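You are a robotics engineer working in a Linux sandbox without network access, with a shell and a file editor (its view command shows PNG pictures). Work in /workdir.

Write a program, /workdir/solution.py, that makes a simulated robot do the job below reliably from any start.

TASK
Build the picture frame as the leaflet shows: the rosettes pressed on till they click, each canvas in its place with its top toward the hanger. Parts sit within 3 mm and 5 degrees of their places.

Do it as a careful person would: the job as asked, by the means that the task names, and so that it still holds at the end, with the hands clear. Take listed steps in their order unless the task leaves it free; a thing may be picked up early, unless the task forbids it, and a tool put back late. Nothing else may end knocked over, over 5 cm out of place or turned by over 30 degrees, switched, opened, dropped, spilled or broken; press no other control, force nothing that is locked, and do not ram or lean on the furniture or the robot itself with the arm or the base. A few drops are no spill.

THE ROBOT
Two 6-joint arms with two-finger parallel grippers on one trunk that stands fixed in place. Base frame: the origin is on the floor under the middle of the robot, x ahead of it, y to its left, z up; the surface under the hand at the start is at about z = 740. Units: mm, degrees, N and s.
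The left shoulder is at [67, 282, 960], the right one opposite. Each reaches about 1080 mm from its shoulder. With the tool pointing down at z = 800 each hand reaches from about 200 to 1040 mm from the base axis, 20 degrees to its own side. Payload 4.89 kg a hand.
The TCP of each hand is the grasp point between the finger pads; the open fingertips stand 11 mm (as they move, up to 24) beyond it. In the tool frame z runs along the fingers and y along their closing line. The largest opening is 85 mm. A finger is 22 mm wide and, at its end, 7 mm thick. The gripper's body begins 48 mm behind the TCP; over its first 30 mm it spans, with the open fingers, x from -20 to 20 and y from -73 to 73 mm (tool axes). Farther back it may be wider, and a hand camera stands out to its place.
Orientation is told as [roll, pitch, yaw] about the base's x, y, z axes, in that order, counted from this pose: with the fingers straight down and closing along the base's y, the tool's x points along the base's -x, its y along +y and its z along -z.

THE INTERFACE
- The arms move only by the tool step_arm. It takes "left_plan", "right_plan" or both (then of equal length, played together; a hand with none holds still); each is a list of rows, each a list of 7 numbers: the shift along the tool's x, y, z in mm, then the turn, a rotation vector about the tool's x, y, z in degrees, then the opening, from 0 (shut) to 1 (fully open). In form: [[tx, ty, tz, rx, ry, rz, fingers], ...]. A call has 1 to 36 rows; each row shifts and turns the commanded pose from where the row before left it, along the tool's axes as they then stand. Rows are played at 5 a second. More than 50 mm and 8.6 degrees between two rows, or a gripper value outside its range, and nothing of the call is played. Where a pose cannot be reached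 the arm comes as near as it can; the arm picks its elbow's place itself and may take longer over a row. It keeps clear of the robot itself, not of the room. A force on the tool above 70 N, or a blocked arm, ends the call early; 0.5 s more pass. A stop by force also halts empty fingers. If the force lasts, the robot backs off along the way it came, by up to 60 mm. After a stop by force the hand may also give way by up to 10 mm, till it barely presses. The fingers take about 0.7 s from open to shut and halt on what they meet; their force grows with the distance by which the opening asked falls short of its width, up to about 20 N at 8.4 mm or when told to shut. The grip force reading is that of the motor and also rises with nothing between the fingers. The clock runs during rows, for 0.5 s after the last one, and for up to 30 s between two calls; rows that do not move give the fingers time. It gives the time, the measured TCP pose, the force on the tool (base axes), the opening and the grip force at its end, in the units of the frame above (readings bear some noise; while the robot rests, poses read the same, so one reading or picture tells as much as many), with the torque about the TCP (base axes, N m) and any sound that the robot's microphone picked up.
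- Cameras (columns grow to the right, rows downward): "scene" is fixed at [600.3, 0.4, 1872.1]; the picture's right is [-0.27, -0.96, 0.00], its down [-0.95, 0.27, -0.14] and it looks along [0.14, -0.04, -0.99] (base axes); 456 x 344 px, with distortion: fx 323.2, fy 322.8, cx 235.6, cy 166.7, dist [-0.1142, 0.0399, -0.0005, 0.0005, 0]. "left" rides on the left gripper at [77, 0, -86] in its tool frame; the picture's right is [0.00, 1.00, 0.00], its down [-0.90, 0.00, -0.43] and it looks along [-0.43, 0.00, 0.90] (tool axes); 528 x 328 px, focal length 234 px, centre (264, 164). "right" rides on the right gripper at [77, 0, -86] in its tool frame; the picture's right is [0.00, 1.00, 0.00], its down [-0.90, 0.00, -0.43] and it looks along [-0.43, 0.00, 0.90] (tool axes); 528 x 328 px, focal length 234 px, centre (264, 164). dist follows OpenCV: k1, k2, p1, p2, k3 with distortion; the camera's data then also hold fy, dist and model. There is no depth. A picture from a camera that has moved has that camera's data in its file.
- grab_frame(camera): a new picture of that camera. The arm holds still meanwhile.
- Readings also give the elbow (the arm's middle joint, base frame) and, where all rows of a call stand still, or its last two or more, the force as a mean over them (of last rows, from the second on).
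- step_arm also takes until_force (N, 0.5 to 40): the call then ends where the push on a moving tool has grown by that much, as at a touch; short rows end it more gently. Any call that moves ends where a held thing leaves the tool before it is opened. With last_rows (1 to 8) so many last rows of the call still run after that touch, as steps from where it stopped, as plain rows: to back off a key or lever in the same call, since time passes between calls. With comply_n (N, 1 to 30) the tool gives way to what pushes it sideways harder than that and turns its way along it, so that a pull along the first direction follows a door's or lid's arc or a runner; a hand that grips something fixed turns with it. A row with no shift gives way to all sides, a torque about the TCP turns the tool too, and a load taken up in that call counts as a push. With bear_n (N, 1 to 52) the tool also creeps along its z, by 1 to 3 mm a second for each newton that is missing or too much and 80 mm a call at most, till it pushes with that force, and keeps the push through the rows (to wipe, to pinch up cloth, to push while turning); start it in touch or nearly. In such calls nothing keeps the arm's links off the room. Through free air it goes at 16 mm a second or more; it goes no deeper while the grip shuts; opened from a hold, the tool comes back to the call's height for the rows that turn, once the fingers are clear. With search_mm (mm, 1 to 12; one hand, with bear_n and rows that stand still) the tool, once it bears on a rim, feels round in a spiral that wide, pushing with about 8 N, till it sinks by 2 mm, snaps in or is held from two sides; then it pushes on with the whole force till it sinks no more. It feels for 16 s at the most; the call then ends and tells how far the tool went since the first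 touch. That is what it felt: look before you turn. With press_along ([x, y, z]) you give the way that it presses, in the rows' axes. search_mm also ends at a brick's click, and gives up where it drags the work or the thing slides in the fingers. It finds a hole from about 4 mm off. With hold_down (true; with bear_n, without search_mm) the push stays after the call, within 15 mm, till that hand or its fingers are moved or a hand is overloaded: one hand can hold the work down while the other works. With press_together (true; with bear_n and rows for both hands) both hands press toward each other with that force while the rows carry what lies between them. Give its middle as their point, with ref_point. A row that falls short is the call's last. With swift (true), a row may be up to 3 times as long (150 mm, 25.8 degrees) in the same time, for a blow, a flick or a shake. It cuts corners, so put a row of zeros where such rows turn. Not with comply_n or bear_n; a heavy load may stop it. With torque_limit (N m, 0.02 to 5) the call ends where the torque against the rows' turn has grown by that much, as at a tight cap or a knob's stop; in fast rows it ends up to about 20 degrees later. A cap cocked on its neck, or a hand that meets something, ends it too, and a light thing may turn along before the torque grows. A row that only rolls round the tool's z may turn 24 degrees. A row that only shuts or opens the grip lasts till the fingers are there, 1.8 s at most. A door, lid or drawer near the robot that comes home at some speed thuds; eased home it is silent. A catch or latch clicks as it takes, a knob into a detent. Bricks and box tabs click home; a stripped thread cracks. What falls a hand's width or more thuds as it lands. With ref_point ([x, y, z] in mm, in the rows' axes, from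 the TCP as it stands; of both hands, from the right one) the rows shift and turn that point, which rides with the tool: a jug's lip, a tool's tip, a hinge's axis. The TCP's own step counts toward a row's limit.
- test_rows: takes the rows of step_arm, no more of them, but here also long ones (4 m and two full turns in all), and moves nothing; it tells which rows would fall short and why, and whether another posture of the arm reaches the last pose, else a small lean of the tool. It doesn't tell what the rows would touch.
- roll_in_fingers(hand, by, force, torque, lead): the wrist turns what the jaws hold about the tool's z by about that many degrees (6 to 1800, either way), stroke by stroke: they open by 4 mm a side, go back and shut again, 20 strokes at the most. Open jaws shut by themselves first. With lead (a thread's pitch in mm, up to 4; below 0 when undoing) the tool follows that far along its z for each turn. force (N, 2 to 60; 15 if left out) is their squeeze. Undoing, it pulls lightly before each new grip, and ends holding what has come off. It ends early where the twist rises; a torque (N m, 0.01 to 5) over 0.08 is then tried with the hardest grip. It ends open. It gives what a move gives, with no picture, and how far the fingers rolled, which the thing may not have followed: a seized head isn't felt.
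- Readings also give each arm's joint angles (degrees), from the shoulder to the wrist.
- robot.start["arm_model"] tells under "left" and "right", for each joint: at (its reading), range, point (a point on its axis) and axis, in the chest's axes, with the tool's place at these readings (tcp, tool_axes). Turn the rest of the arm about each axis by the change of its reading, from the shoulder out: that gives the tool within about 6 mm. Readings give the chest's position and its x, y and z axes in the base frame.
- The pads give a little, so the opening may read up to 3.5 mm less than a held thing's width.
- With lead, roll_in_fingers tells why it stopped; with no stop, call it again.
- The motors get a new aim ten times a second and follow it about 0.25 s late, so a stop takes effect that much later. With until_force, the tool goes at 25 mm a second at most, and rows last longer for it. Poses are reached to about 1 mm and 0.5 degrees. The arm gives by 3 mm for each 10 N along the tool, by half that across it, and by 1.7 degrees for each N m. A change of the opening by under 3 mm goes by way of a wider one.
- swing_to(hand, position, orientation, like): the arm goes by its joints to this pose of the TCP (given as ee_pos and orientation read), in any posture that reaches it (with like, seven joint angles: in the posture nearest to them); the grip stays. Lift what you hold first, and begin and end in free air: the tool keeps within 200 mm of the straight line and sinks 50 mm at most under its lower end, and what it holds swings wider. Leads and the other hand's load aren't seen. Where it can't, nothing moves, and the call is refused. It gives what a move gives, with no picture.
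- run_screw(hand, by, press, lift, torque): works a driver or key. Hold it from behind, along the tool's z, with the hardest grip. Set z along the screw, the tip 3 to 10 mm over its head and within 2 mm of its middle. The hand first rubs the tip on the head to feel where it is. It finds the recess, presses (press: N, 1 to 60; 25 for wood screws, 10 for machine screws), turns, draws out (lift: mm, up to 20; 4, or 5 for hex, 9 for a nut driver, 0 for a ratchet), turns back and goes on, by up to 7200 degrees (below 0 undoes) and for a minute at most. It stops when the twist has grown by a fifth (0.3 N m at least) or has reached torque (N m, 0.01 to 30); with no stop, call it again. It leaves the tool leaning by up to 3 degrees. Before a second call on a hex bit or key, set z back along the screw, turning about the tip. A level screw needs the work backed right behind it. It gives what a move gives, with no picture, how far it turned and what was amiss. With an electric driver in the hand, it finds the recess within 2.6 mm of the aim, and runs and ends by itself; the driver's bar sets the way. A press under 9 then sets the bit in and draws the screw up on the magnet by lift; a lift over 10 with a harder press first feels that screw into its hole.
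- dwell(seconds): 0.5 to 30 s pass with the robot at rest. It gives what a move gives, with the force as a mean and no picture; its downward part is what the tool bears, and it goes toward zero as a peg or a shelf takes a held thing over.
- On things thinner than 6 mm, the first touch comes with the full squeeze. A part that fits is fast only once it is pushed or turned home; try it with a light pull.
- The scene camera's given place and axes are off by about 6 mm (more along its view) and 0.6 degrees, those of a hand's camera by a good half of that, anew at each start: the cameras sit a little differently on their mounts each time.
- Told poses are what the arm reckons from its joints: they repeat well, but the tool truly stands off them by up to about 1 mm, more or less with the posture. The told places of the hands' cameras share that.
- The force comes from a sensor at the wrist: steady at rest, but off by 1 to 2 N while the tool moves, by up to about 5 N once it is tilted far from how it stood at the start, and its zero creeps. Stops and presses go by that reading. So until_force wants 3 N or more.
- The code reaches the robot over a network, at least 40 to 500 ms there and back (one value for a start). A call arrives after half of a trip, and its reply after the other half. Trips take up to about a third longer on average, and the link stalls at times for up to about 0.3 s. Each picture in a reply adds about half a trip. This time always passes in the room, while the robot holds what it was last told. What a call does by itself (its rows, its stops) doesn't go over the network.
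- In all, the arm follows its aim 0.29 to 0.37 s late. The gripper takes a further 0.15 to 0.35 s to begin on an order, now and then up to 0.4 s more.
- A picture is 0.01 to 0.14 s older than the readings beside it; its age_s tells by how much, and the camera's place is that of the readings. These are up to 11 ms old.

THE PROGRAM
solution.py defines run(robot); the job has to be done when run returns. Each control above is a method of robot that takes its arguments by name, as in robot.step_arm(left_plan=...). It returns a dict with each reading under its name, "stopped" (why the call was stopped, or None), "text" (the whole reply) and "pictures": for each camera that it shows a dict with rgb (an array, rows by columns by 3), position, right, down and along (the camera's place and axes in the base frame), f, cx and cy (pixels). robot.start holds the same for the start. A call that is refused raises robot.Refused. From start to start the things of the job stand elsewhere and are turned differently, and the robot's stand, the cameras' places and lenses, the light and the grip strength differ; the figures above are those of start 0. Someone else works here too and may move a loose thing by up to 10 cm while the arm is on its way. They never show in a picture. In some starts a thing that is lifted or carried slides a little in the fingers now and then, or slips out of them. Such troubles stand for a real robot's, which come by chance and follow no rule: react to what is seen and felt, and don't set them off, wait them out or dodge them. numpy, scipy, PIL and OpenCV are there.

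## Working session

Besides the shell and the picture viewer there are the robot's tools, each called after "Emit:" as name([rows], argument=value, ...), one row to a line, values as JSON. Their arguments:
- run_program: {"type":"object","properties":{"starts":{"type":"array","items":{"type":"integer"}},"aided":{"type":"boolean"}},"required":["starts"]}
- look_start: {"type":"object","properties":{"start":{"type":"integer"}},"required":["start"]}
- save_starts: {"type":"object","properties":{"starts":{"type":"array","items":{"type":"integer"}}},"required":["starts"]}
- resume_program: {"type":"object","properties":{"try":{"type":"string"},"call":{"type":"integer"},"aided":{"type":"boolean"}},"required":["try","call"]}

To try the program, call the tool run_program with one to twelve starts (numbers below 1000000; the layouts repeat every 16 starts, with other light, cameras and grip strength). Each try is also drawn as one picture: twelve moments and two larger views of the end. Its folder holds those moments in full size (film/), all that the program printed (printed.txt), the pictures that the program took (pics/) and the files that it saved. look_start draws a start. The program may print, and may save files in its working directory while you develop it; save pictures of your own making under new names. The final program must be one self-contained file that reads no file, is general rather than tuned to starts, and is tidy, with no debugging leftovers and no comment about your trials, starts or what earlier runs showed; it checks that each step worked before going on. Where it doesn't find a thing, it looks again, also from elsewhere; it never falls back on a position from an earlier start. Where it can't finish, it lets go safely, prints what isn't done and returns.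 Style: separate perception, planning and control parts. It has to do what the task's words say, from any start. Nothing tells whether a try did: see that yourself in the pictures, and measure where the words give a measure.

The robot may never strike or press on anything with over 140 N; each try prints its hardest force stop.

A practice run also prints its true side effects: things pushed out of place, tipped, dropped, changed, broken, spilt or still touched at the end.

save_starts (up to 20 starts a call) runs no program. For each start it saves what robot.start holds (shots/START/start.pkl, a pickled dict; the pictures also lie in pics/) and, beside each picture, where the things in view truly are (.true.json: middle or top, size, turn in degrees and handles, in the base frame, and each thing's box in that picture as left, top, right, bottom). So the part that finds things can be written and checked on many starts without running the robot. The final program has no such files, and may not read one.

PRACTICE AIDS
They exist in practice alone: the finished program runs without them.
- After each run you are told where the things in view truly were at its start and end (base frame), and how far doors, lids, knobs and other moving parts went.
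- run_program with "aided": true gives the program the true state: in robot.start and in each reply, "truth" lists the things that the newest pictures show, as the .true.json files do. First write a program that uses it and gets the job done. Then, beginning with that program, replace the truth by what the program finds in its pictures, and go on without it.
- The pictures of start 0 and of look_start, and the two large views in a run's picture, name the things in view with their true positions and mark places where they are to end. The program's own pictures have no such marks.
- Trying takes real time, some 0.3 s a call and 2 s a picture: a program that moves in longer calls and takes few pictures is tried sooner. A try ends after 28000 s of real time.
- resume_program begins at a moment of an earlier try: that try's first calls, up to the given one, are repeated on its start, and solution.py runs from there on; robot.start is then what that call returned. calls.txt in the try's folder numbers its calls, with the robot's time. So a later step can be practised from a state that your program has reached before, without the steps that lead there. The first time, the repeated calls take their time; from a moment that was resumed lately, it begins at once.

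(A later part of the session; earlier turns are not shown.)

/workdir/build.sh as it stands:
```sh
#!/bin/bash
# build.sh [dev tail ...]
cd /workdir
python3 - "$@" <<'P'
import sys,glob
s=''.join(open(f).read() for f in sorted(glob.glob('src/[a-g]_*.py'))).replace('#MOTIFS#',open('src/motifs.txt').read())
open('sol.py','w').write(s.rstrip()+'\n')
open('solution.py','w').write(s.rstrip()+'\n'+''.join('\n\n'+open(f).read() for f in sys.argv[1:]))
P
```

Emit:
run_program(starts=[52,53,55,56,58,59,62,63], aided=true)

```text
start 52: the program ran to its end; ended at 1749 s after 623 calls; force stops 0; side effects: none; picture: runs/032_start52/film.png
truly, at the start (base frame, mm): backing board middle [848.0, -100.0, 754.0], turned -88.0 degrees; long frame rail middle [657.0, -103.0, 747.0], turned -87.0 degrees; short frame rail middle [839.0, -368.0, 747.0], turned 68.0 degrees; long frame rail middle [712.0, -62.0, 747.0], turned -93.0 degrees; short frame rail middle [1033.0, -357.0, 747.0], turned -93.0 degrees; long divider middle [1000.0, -66.0, 746.0], turned -78.0 degrees; short divider middle [746.0, -580.0, 746.0], turned -53.0 degrees; short divider middle [947.0, -328.0, 746.0], turned 105.0 degrees; small hill canvas middle [810.0, 282.0, 749.0], turned 126.0 degrees; small palm canvas middle [754.0, 159.0, 749.0], turned 78.0 degrees; small sunflower canvas middle [974.0, 319.0, 749.0], turned 78.0 degrees; small harbour canvas middle [892.0, 129.0, 749.0], turned -125.0 degrees; small cat canvas middle [700.0, 301.0, 749.0], turned 140.0 degrees; small poppy canvas middle [995.0, 122.0, 749.0], turned -130.0 degrees; corner rosette middle [975.0, -513.0, 747.0], turned 110.0 degrees; corner rosette middle [864.0, -529.0, 747.0], turned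 160.0 degrees
truly, at the end (base frame, mm): backing board middle [849.0, -101.0, 754.0], turned -88.0 degrees; long frame rail middle [770.0, -104.0, 755.0], turned 92.0 degrees; short frame rail middle [843.0, -229.0, 755.0], turned 2.0 degrees; long frame rail middle [906.0, -99.0, 755.0], turned 92.0 degrees; short frame rail middle [834.0, 26.0, 755.0], turned 2.0 degrees; long divider middle [838.0, -100.0, 754.0], turned 92.0 degrees; short divider middle [839.0, -140.0, 754.0], turned -178.0 degrees; short divider middle [836.0, -61.0, 754.0], turned 2.0 degrees; small hill canvas middle [865.0, -21.0, 760.0], turned -88.0 degrees; small palm canvas middle [868.0, -99.0, 760.0], turned -88.0 degrees; small sunflower canvas middle [870.0, -179.0, 760.0], turned -89.0 degrees; small harbour canvas middle [805.0, -22.0, 760.0], turned -88.0 degrees; small cat canvas middle [807.0, -101.0, 760.0], turned -88.0 degrees; small poppy canvas middle [810.0, -182.0, 760.0], turned -88.0 degrees; corner rosette middle [901.0, 28.0, 769.0], turned 179.0 degrees; corner rosette middle [910.0, -226.0, 769.0], turned 46.0 degrees
the short rail has left the fingers
the right arm was stopped: stopped in row 11 (right hand): the held thing left the tool; the commanded pose is now the measured one
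inject long divider [1.9 2.3]
injected slip
inject left short divider [-3.1 -0.3]
injected slip
the right arm was stopped: stopped in row 12 (right hand): the held thing left the tool; the commanded pose is now the measured one
inject hill canvas [-5.5  5. ]
the hill canvas has not gone all the way down
the hill canvas has not gone all the way down
inject cat canvas [ 3.8 -0.6]
injected slip
the cat canvas has not gone all the way down
the frame is built
calls 623 views 194 real 2736s (steps 1888 pics 217 cpu 574 mem 384)

start 53: the program ran to its end; ended at 1134 s after 480 calls; force stops 0; side effects: none; picture: runs/032_start53/film.png
truly, at the start (base frame, mm): backing board middle [844.0, -28.0, 754.0], turned -88.0 degrees; long frame rail middle [651.0, -118.0, 747.0], turned -89.0 degrees; short frame rail middle [699.0, -363.0, 747.0], turned 71.0 degrees; long frame rail middle [707.0, -58.0, 747.0], turned -89.0 degrees; short frame rail middle [885.0, -279.0, 747.0], turned -12.0 degrees; long divider middle [990.0, -104.0, 746.0], turned 81.0 degrees; short divider middle [1019.0, -302.0, 746.0], turned 108.0 degrees; short divider middle [1006.0, -440.0, 746.0], turned 80.0 degrees; small hill canvas middle [925.0, 383.0, 749.0], turned 161.0 degrees; small palm canvas middle [663.0, 145.0, 749.0], turned 11.0 degrees; small sunflower canvas middle [990.0, 135.0, 749.0], turned -94.0 degrees; small harbour canvas middle [961.0, 280.0, 749.0], turned -91.0 degrees; small cat canvas middle [876.0, 201.0, 749.0], turned 110.0 degrees; small poppy canvas middle [693.0, 259.0, 749.0], turned 151.0 degrees; corner rosette middle [773.0, -401.0, 747.0], turned 89.0 degrees; corner rosette middle [768.0, -543.0, 747.0], turned -170.0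 degrees
truly, at the end (base frame, mm): backing board middle [840.0, -26.0, 754.0], turned -89.0 degrees; long frame rail middle [897.0, -26.0, 755.0], turned 91.0 degrees; short frame rail middle [827.0, 101.0, 755.0], turned 1.0 degrees; long frame rail middle [761.0, -27.0, 755.0], turned 91.0 degrees; short frame rail middle [831.0, -154.0, 755.0], turned -179.0 degrees; long divider middle [828.0, -26.0, 754.0], turned 91.0 degrees; short divider middle [828.0, 14.0, 754.0], turned -179.0 degrees; short divider middle [829.0, -66.0, 754.0], turned 1.0 degrees; small hill canvas middle [858.0, 54.0, 760.0], turned -90.0 degrees; small palm canvas middle [859.0, -25.0, 760.0], turned -90.0 degrees; small sunflower canvas middle [859.0, -106.0, 760.0], turned -89.0 degrees; small harbour canvas middle [797.0, 53.0, 760.0], turned -89.0 degrees; small cat canvas middle [798.0, -27.0, 760.0], turned -89.0 degrees; small poppy canvas middle [799.0, -106.0, 760.0], turned -89.0 degrees; corner rosette middle [760.0, 100.0, 769.0], turned 0.0 degrees; corner rosette middle [895.0, 102.0, 769.0], turned 91.0 degrees
inject bottom rail [-0.  3.]
injected slip
inject left short divider [ 3.7 -1.8]
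injected slip
inject harbour canvas [ 0.2 -6.3]
injected slip
the harbour canvas has not gone all the way down
inject poppy canvas [-0.   2.8]
injected slip
the poppy canvas has not gone all the way down
the frame is built
calls 480 views 158 real 1594s (steps 1272 pics 152 cpu 142 mem 343)

start 55: the program ran to its end; ended at 1390 s after 569 calls; force stops 0; side effects: none; picture: runs/032_start55/film.png
truly, at the start (base frame, mm): backing board middle [872.0, -45.0, 754.0], turned -89.0 degrees; long frame rail middle [649.0, -69.0, 747.0], turned -93.0 degrees; short frame rail middle [1044.0, -230.0, 747.0], turned 94.0 degrees; long frame rail middle [734.0, -76.0, 747.0], turned -87.0 degrees; short frame rail middle [708.0, -497.0, 747.0], turned 130.0 degrees; long divider middle [1012.0, -16.0, 746.0], turned -93.0 degrees; short divider middle [1015.0, -404.0, 746.0], turned -152.0 degrees; short divider middle [888.0, -473.0, 746.0], turned 0.0 degrees; small hill canvas middle [852.0, 420.0, 749.0], turned -51.0 degrees; small palm canvas middle [678.0, 151.0, 749.0], turned -142.0 degrees; small sunflower canvas middle [1010.0, 364.0, 749.0], turned -61.0 degrees; small harbour canvas middle [904.0, 197.0, 749.0], turned -93.0 degrees; small cat canvas middle [788.0, 318.0, 749.0], turned -120.0 degrees; small poppy canvas middle [800.0, 179.0, 749.0], turned 42.0 degrees; corner rosette middle [909.0, -293.0, 747.0], turned 9.0 degrees; corner rosette middle [710.0, -381.0, 747.0], turned -136.0 degrees
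truly, at the end (base frame, mm): backing board middle [853.0, -21.0, 754.0], turned -89.0 degrees; long frame rail middle [774.0, -23.0, 755.0], turned 91.0 degrees; short frame rail middle [839.0, 106.0, 755.0], turned -179.0 degrees; long frame rail middle [910.0, -20.0, 755.0], turned 91.0 degrees; short frame rail middle [845.0, -149.0, 755.0], turned 1.0 degrees; long divider middle [841.0, -21.0, 754.0], turned 91.0 degrees; short divider middle [840.0, 19.0, 754.0], turned -179.0 degrees; short divider middle [842.0, -61.0, 754.0], turned 1.0 degrees; small hill canvas middle [870.0, 59.0, 760.0], turned -89.0 degrees; small palm canvas middle [872.0, -19.0, 760.0], turned -89.0 degrees; small sunflower canvas middle [873.0, -101.0, 760.0], turned -89.0 degrees; small harbour canvas middle [809.0, 58.0, 760.0], turned -89.0 degrees; small cat canvas middle [811.0, -21.0, 760.0], turned -88.0 degrees; small poppy canvas middle [813.0, -103.0, 760.0], turned -89.0 degrees; corner rosette middle [912.0, -147.0, 769.0], turned -89.0 degrees; corner rosette middle [777.0, -150.0, 769.0], turned 137.0 degrees
the right camera's views of the board do not agree
inject bottom rail [-0.  3.]
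injected slip
the rosette has left the fingers
inject left short divider [-3.8 -0.4]
injected slip
inject cat canvas [0.2 2.6]
inject hill canvas [-3.   0.5]
injected slip
the hill canvas has not gone all the way down
the cat canvas has not gone all the way down
the frame is built
calls 569 views 183 real 1833s (steps 1419 pics 202 cpu 178 mem 371)

start 56: the program ran to its end; ended at 1162 s after 509 calls; force stops 0; side effects: none; picture: runs/032_start56/film.png
truly, at the start (base frame, mm): backing board middle [855.0, -73.0, 754.0], turned -93.0 degrees; long frame rail middle [662.0, -137.0, 747.0], turned -85.0 degrees; short frame rail middle [891.0, -305.0, 747.0], turned 5.0 degrees; long frame rail middle [726.0, -94.0, 747.0], turned -91.0 degrees; short frame rail middle [882.0, -365.0, 747.0], turned -3.0 degrees; long divider middle [1031.0, -68.0, 746.0], turned 93.0 degrees; short divider middle [807.0, -451.0, 746.0], turned -176.0 degrees; short divider middle [717.0, -527.0, 746.0], turned -121.0 degrees; small hill canvas middle [987.0, 152.0, 749.0], turned -76.0 degrees; small palm canvas middle [751.0, 130.0, 749.0], turned 124.0 degrees; small sunflower canvas middle [882.0, 149.0, 749.0], turned 49.0 degrees; small harbour canvas middle [978.0, 308.0, 749.0], turned -177.0 degrees; small cat canvas middle [758.0, 282.0, 749.0], turned 98.0 degrees; small poppy canvas middle [658.0, 267.0, 749.0], turned 167.0 degrees; corner rosette middle [798.0, -255.0, 747.0], turned 83.0 degrees; corner rosette middle [837.0, -565.0, 747.0], turned -170.0 degrees
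truly, at the end (base frame, mm): backing board middle [855.0, -73.0, 754.0], turned -93.0 degrees; long frame rail middle [775.0, -69.0, 755.0], turned 87.0 degrees; short frame rail middle [850.0, 56.0, 755.0], turned 177.0 degrees; long frame rail middle [911.0, -76.0, 755.0], turned 87.0 degrees; short frame rail middle [837.0, -200.0, 755.0], turned -3.0 degrees; long divider middle [843.0, -71.0, 754.0], turned -93.0 degrees; short divider middle [841.0, -111.0, 754.0], turned 177.0 degrees; short divider middle [845.0, -32.0, 754.0], turned -3.0 degrees; small hill canvas middle [879.0, 6.0, 760.0], turned -93.0 degrees; small palm canvas middle [873.0, -72.0, 760.0], turned -93.0 degrees; small sunflower canvas middle [870.0, -152.0, 760.0], turned -93.0 degrees; small harbour canvas middle [818.0, 10.0, 760.0], turned -93.0 degrees; small cat canvas middle [813.0, -69.0, 760.0], turned -93.0 degrees; small poppy canvas middle [808.0, -150.0, 760.0], turned -93.0 degrees; corner rosette middle [769.0, -196.0, 769.0], turned -3.0 degrees; corner rosette middle [904.0, -203.0, 769.0], turned 88.0 degrees
the long rail is not where it was
inject long divider [ 1.9 -1.1]
injected slip
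inject left short divider [ 2.7 -1.3]
injected slip
inject cat canvas [5.9 0.1]
injected slip
the cat canvas has not gone all the way down
inject hill canvas [ 0.1 -5.5]
injected slip
the hill canvas has not gone all the way down
the frame is built
calls 509 views 165 real 1630s (steps 1301 pics 146 cpu 154 mem 351)

start 58: the program ran to its end; ended at 1251 s after 530 calls; force stops 0; side effects: none; picture: runs/032_start58/film.png
truly, at the start (base frame, mm): backing board middle [864.0, 10.0, 754.0], turned -85.0 degrees; long frame rail middle [654.0, 20.0, 747.0], turned -87.0 degrees; short frame rail middle [738.0, -221.0, 747.0], turned 178.0 degrees; long frame rail middle [728.0, -1.0, 747.0], turned 93.0 degrees; short frame rail middle [961.0, -215.0, 747.0], turned 29.0 degrees; long divider middle [1030.0, 74.0, 746.0], turned 86.0 degrees; short divider middle [932.0, -305.0, 746.0], turned -175.0 degrees; short divider middle [740.0, -480.0, 746.0], turned -27.0 degrees; small hill canvas middle [848.0, 309.0, 749.0], turned -107.0 degrees; small palm canvas middle [686.0, 228.0, 749.0], turned -7.0 degrees; small sunflower canvas middle [943.0, 274.0, 749.0], turned -89.0 degrees; small harbour canvas middle [663.0, 326.0, 749.0], turned -100.0 degrees; small cat canvas middle [882.0, 424.0, 749.0], turned 153.0 degrees; small poppy canvas middle [1039.0, 310.0, 749.0], turned -67.0 degrees; corner rosette middle [726.0, -171.0, 747.0], turned 64.0 degrees; corner rosette middle [751.0, -381.0, 747.0], turned -145.0 degrees
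truly, at the end (base frame, mm): backing board middle [864.0, 10.0, 754.0], turned -86.0 degrees; long frame rail middle [920.0, 14.0, 755.0], turned 94.0 degrees; short frame rail middle [844.0, 136.0, 755.0], turned 4.0 degrees; long frame rail middle [785.0, 4.0, 755.0], turned -86.0 degrees; short frame rail middle [861.0, -119.0, 755.0], turned -176.0 degrees; long divider middle [852.0, 10.0, 754.0], turned 94.0 degrees; short divider middle [854.0, -30.0, 754.0], turned -176.0 degrees; short divider middle [849.0, 49.0, 754.0], turned 4.0 degrees; small hill canvas middle [877.0, 91.0, 760.0], turned -86.0 degrees; small palm canvas middle [881.0, 11.0, 760.0], turned -86.0 degrees; small sunflower canvas middle [888.0, -68.0, 760.0], turned -86.0 degrees; small harbour canvas middle [816.0, 87.0, 760.0], turned -86.0 degrees; small cat canvas middle [822.0, 7.0, 760.0], turned -86.0 degrees; small poppy canvas middle [827.0, -73.0, 760.0], turned -86.0 degrees; corner rosette middle [911.0, 141.0, 769.0], turned 4.0 degrees; corner rosette middle [794.0, -123.0, 769.0], turned 138.0 degrees
inject bottom rail [ 0. -3.]
injected slip
inject left short divider [-1.5  1.8]
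injected slip
the fingers found nothing to drag
inject hill canvas [0.1 6.1]
injected slip
the hill canvas has not gone all the way down
inject palm canvas [0.  5.2]
injected slip
the palm canvas has not gone all the way down
the frame is built
calls 530 views 166 real 1737s (steps 1330 pics 150 cpu 200 mem 354)

start 59: the program ran to its end; ended at 1063 s after 484 calls; force stops 0; side effects: none; picture: runs/032_start59/film.png
truly, at the start (base frame, mm): backing board middle [843.0, 58.0, 754.0], turned -91.0 degrees; long frame rail middle [667.0, 61.0, 747.0], turned 85.0 degrees; short frame rail middle [838.0, -163.0, 747.0], turned 21.0 degrees; long frame rail middle [721.0, 50.0, 747.0], turned -90.0 degrees; short frame rail middle [974.0, -255.0, 747.0], turned -19.0 degrees; long divider middle [1019.0, 332.0, 746.0], turned 83.0 degrees; short divider middle [887.0, -380.0, 746.0], turned 32.0 degrees; short divider middle [737.0, -440.0, 746.0], turned -22.0 degrees; small hill canvas middle [887.0, 494.0, 749.0], turned -3.0 degrees; small palm canvas middle [664.0, 268.0, 749.0], turned 173.0 degrees; small sunflower canvas middle [898.0, 352.0, 749.0], turned 76.0 degrees; small harbour canvas middle [1002.0, 13.0, 749.0], turned 129.0 degrees; small cat canvas middle [675.0, 436.0, 749.0], turned -66.0 degrees; small poppy canvas middle [798.0, 405.0, 749.0], turned -163.0 degrees; corner rosette middle [651.0, -245.0, 747.0], turned -90.0 degrees; corner rosette middle [841.0, -245.0, 747.0], turned 44.0 degrees
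truly, at the end (base frame, mm): backing board middle [843.0, 58.0, 754.0], turned -91.0 degrees; long frame rail middle [764.0, 59.0, 755.0], turned 89.0 degrees; short frame rail middle [830.0, -69.0, 755.0], turned -1.0 degrees; long frame rail middle [900.0, 58.0, 755.0], turned 89.0 degrees; short frame rail middle [835.0, 186.0, 755.0], turned -1.0 degrees; long divider middle [832.0, 59.0, 754.0], turned -91.0 degrees; short divider middle [832.0, 19.0, 754.0], turned -1.0 degrees; short divider middle [833.0, 99.0, 754.0], turned -1.0 degrees; small hill canvas middle [864.0, 138.0, 760.0], turned -91.0 degrees; small palm canvas middle [863.0, 59.0, 760.0], turned -91.0 degrees; small sunflower canvas middle [862.0, -21.0, 760.0], turned -91.0 degrees; small harbour canvas middle [803.0, 138.0, 760.0], turned -91.0 degrees; small cat canvas middle [802.0, 60.0, 760.0], turned -91.0 degrees; small poppy canvas middle [800.0, -22.0, 760.0], turned -91.0 degrees; corner rosette middle [767.0, 186.0, 769.0], turned 178.0 degrees; corner rosette middle [898.0, -70.0, 769.0], turned -47.0 degrees
inject bottom rail [ 0. -3.]
injected slip
the rosette has left the fingers
the right arm was stopped: stopped in row 27 (right hand): the held thing left the tool; the commanded pose is now the measured one
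the right arm was stopped: stopped in row 21 (right hand): the held thing left the tool; the commanded pose is now the measured one
inject palm canvas [0.2 6.5]
the palm canvas has not gone all the way down
inject harbour canvas [-0.5  3.5]
injected slip
the harbour canvas has not gone all the way down
the frame is built
calls 484 views 163 real 1457s (steps 1110 pics 144 cpu 164 mem 351)

start 62: the program ran to its end; ended at 1234 s after 553 calls; force stops 0; side effects: none; picture: runs/032_start62/film.png
truly, at the start (base frame, mm): backing board middle [851.0, 86.0, 754.0], turned -91.0 degrees; long frame rail middle [656.0, 85.0, 747.0], turned -94.0 degrees; short frame rail middle [822.0, -112.0, 747.0], turned -7.0 degrees; long frame rail middle [720.0, 86.0, 747.0], turned -93.0 degrees; short frame rail middle [817.0, -361.0, 747.0], turned 149.0 degrees; long divider middle [979.0, 156.0, 746.0], turned -96.0 degrees; short divider middle [1025.0, 27.0, 746.0], turned 95.0 degrees; short divider middle [698.0, -155.0, 746.0], turned -85.0 degrees; small hill canvas middle [843.0, 452.0, 749.0], turned 105.0 degrees; small palm canvas middle [711.0, 297.0, 749.0], turned 149.0 degrees; small sunflower canvas middle [963.0, 504.0, 749.0], turned 21.0 degrees; small harbour canvas middle [961.0, 354.0, 749.0], turned -14.0 degrees; small cat canvas middle [687.0, 440.0, 749.0], turned 139.0 degrees; small poppy canvas middle [830.0, 333.0, 749.0], turned 13.0 degrees; corner rosette middle [951.0, -123.0, 747.0], turned 65.0 degrees; corner rosette middle [748.0, -225.0, 747.0], turned 98.0 degrees
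truly, at the end (base frame, mm): backing board middle [851.0, 85.0, 754.0], turned -92.0 degrees; long frame rail middle [772.0, 87.0, 755.0], turned 88.0 degrees; short frame rail middle [844.0, 213.0, 755.0], turned 178.0 degrees; long frame rail middle [908.0, 84.0, 755.0], turned 88.0 degrees; short frame rail middle [836.0, -42.0, 755.0], turned -2.0 degrees; long divider middle [840.0, 87.0, 754.0], turned -91.0 degrees; short divider middle [841.0, 126.0, 755.0], turned 178.0 degrees; short divider middle [839.0, 47.0, 755.0], turned 178.0 degrees; small hill canvas middle [872.0, 165.0, 760.0], turned -92.0 degrees; small palm canvas middle [871.0, 86.0, 760.0], turned -92.0 degrees; small sunflower canvas middle [869.0, 6.0, 760.0], turned -92.0 degrees; small harbour canvas middle [811.0, 167.0, 760.0], turned -92.0 degrees; small cat canvas middle [810.0, 88.0, 760.0], turned -92.0 degrees; small poppy canvas middle [807.0, 5.0, 760.0], turned -92.0 degrees; corner rosette middle [904.0, -44.0, 769.0], turned 88.0 degrees; corner rosette middle [911.0, 211.0, 769.0], turned 42.0 degrees
the bottom left rosette does not go in
inject long divider [ 3.9 -1.5]
injected slip
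inject right short divider [1.6 1.1]
injected slip
inject palm canvas [ 5.5 -4.4]
injected slip
the palm canvas has not gone all the way down
the palm canvas has not gone all the way down
inject poppy canvas [-5.6  3.3]
injected slip
the poppy canvas has not gone all the way down
the poppy canvas has not gone all the way down
the frame is built
calls 553 views 176 real 1744s (steps 1360 pics 167 cpu 167 mem 364)

start 63: the program ran to its end; ended at 1406 s after 547 calls; force stops 0; side effects: none; picture: runs/032_start63/film.png
truly, at the start (base frame, mm): backing board middle [850.0, -48.0, 754.0], turned 87.0 degrees; long frame rail middle [667.0, -120.0, 747.0], turned -85.0 degrees; short frame rail middle [806.0, -243.0, 747.0], turned 4.0 degrees; long frame rail middle [721.0, -50.0, 747.0], turned -90.0 degrees; short frame rail middle [823.0, -302.0, 747.0], turned 169.0 degrees; long divider middle [1008.0, -27.0, 746.0], turned -108.0 degrees; short divider middle [886.0, -369.0, 746.0], turned -17.0 degrees; short divider middle [976.0, -278.0, 746.0], turned -51.0 degrees; small hill canvas middle [1047.0, 282.0, 749.0], turned -100.0 degrees; small palm canvas middle [821.0, 176.0, 749.0], turned 176.0 degrees; small sunflower canvas middle [864.0, 382.0, 749.0], turned -44.0 degrees; small harbour canvas middle [708.0, 353.0, 749.0], turned -110.0 degrees; small cat canvas middle [725.0, 182.0, 749.0], turned -155.0 degrees; small poppy canvas middle [925.0, 240.0, 749.0], turned 133.0 degrees; corner rosette middle [702.0, -299.0, 747.0], turned -136.0 degrees; corner rosette middle [764.0, -374.0, 747.0], turned 25.0 degrees
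truly, at the end (base frame, mm): backing board middle [851.0, -46.0, 754.0], turned 86.0 degrees; long frame rail middle [930.0, -52.0, 755.0], turned -94.0 degrees; short frame rail middle [871.0, 80.0, 755.0], turned 176.0 degrees; long frame rail middle [794.0, -43.0, 755.0], turned -94.0 degrees; short frame rail middle [854.0, -175.0, 755.0], turned 176.0 degrees; long divider middle [862.0, -47.0, 754.0], turned 86.0 degrees; short divider middle [859.0, -86.0, 754.0], turned -4.0 degrees; short divider middle [865.0, -8.0, 754.0], turned -4.0 degrees; small hill canvas middle [828.0, -125.0, 760.0], turned 86.0 degrees; small palm canvas middle [831.0, -45.0, 760.0], turned 86.0 degrees; small sunflower canvas middle [836.0, 36.0, 760.0], turned 86.0 degrees; small harbour canvas middle [886.0, -129.0, 760.0], turned 86.0 degrees; small cat canvas middle [892.0, -49.0, 760.0], turned 86.0 degrees; small poppy canvas middle [898.0, 30.0, 760.0], turned 86.0 degrees; corner rosette middle [938.0, 75.0, 769.0], turned -141.0 degrees; corner rosette middle [786.0, -170.0, 769.0], turned 132.0 degrees
inject bottom rail [ 0. -3.]
injected slip
the short rail is not where it was
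the long divider has left the fingers
inject left short divider [ 2.3 -0.3]
injected slip
inject sunflower canvas [-5.4  4.9]
injected slip
the sunflower canvas has not gone all the way down
the sunflower canvas has not gone all the way down
inject hill canvas [0.4 6.6]
injected slip
the hill canvas has not gone all the way down
the frame is built
calls 547 views 173 real 1928s (steps 1538 pics 211 cpu 154 mem 361)
```

```bash
cd /workdir && cp -r src bak/src_032; ./build.sh; awk 'length>120' solution.py; python3 tmp/unused.py; cp solution.py bak/solution_033.py; wc -l solution.py; tail -30 solution.py; python3 -c "import ast;ast.parse(open('solution.py').read())"; diff solution.py sol.py && echo same
```

```text
never read: ['_', '__iter__']
undefined: []
2755 solution.py
                self.advance()
            except Setback as trouble:
                print(trouble)
                setback = trouble
            fitted = len(self.layout.fitted) if self.layout else 0
            most_fitted, fruitless = max(most_fitted, fitted), 0 if fitted > most_fitted else fruitless + 1

    def finish(self):
        """Lets go of whatever is held, takes the hands clear and says what is not done."""
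        hand = self.hands.active
        try:
            self.empty(hand)
        except Setback as trouble:
            print(trouble)
            if hand.load:
                hand.lower(TABLE_Z, stride=3)
                hand.let_go(NARROW_SLACK)
        self.hands.park()
        seated = set(self.layout.fitted) - set(self.layout.caught()) if self.layout else ()
        left = [slot.label for slot in SLOTS if slot not in seated]
        print("not done: " + ", ".join(left) if left else "the frame is built")


def run(robot):
    job = Job(robot)
    try:
        job.build()
    except Exception as error:
        print("the job was broken off:", repr(error))
    job.finish()
same
```

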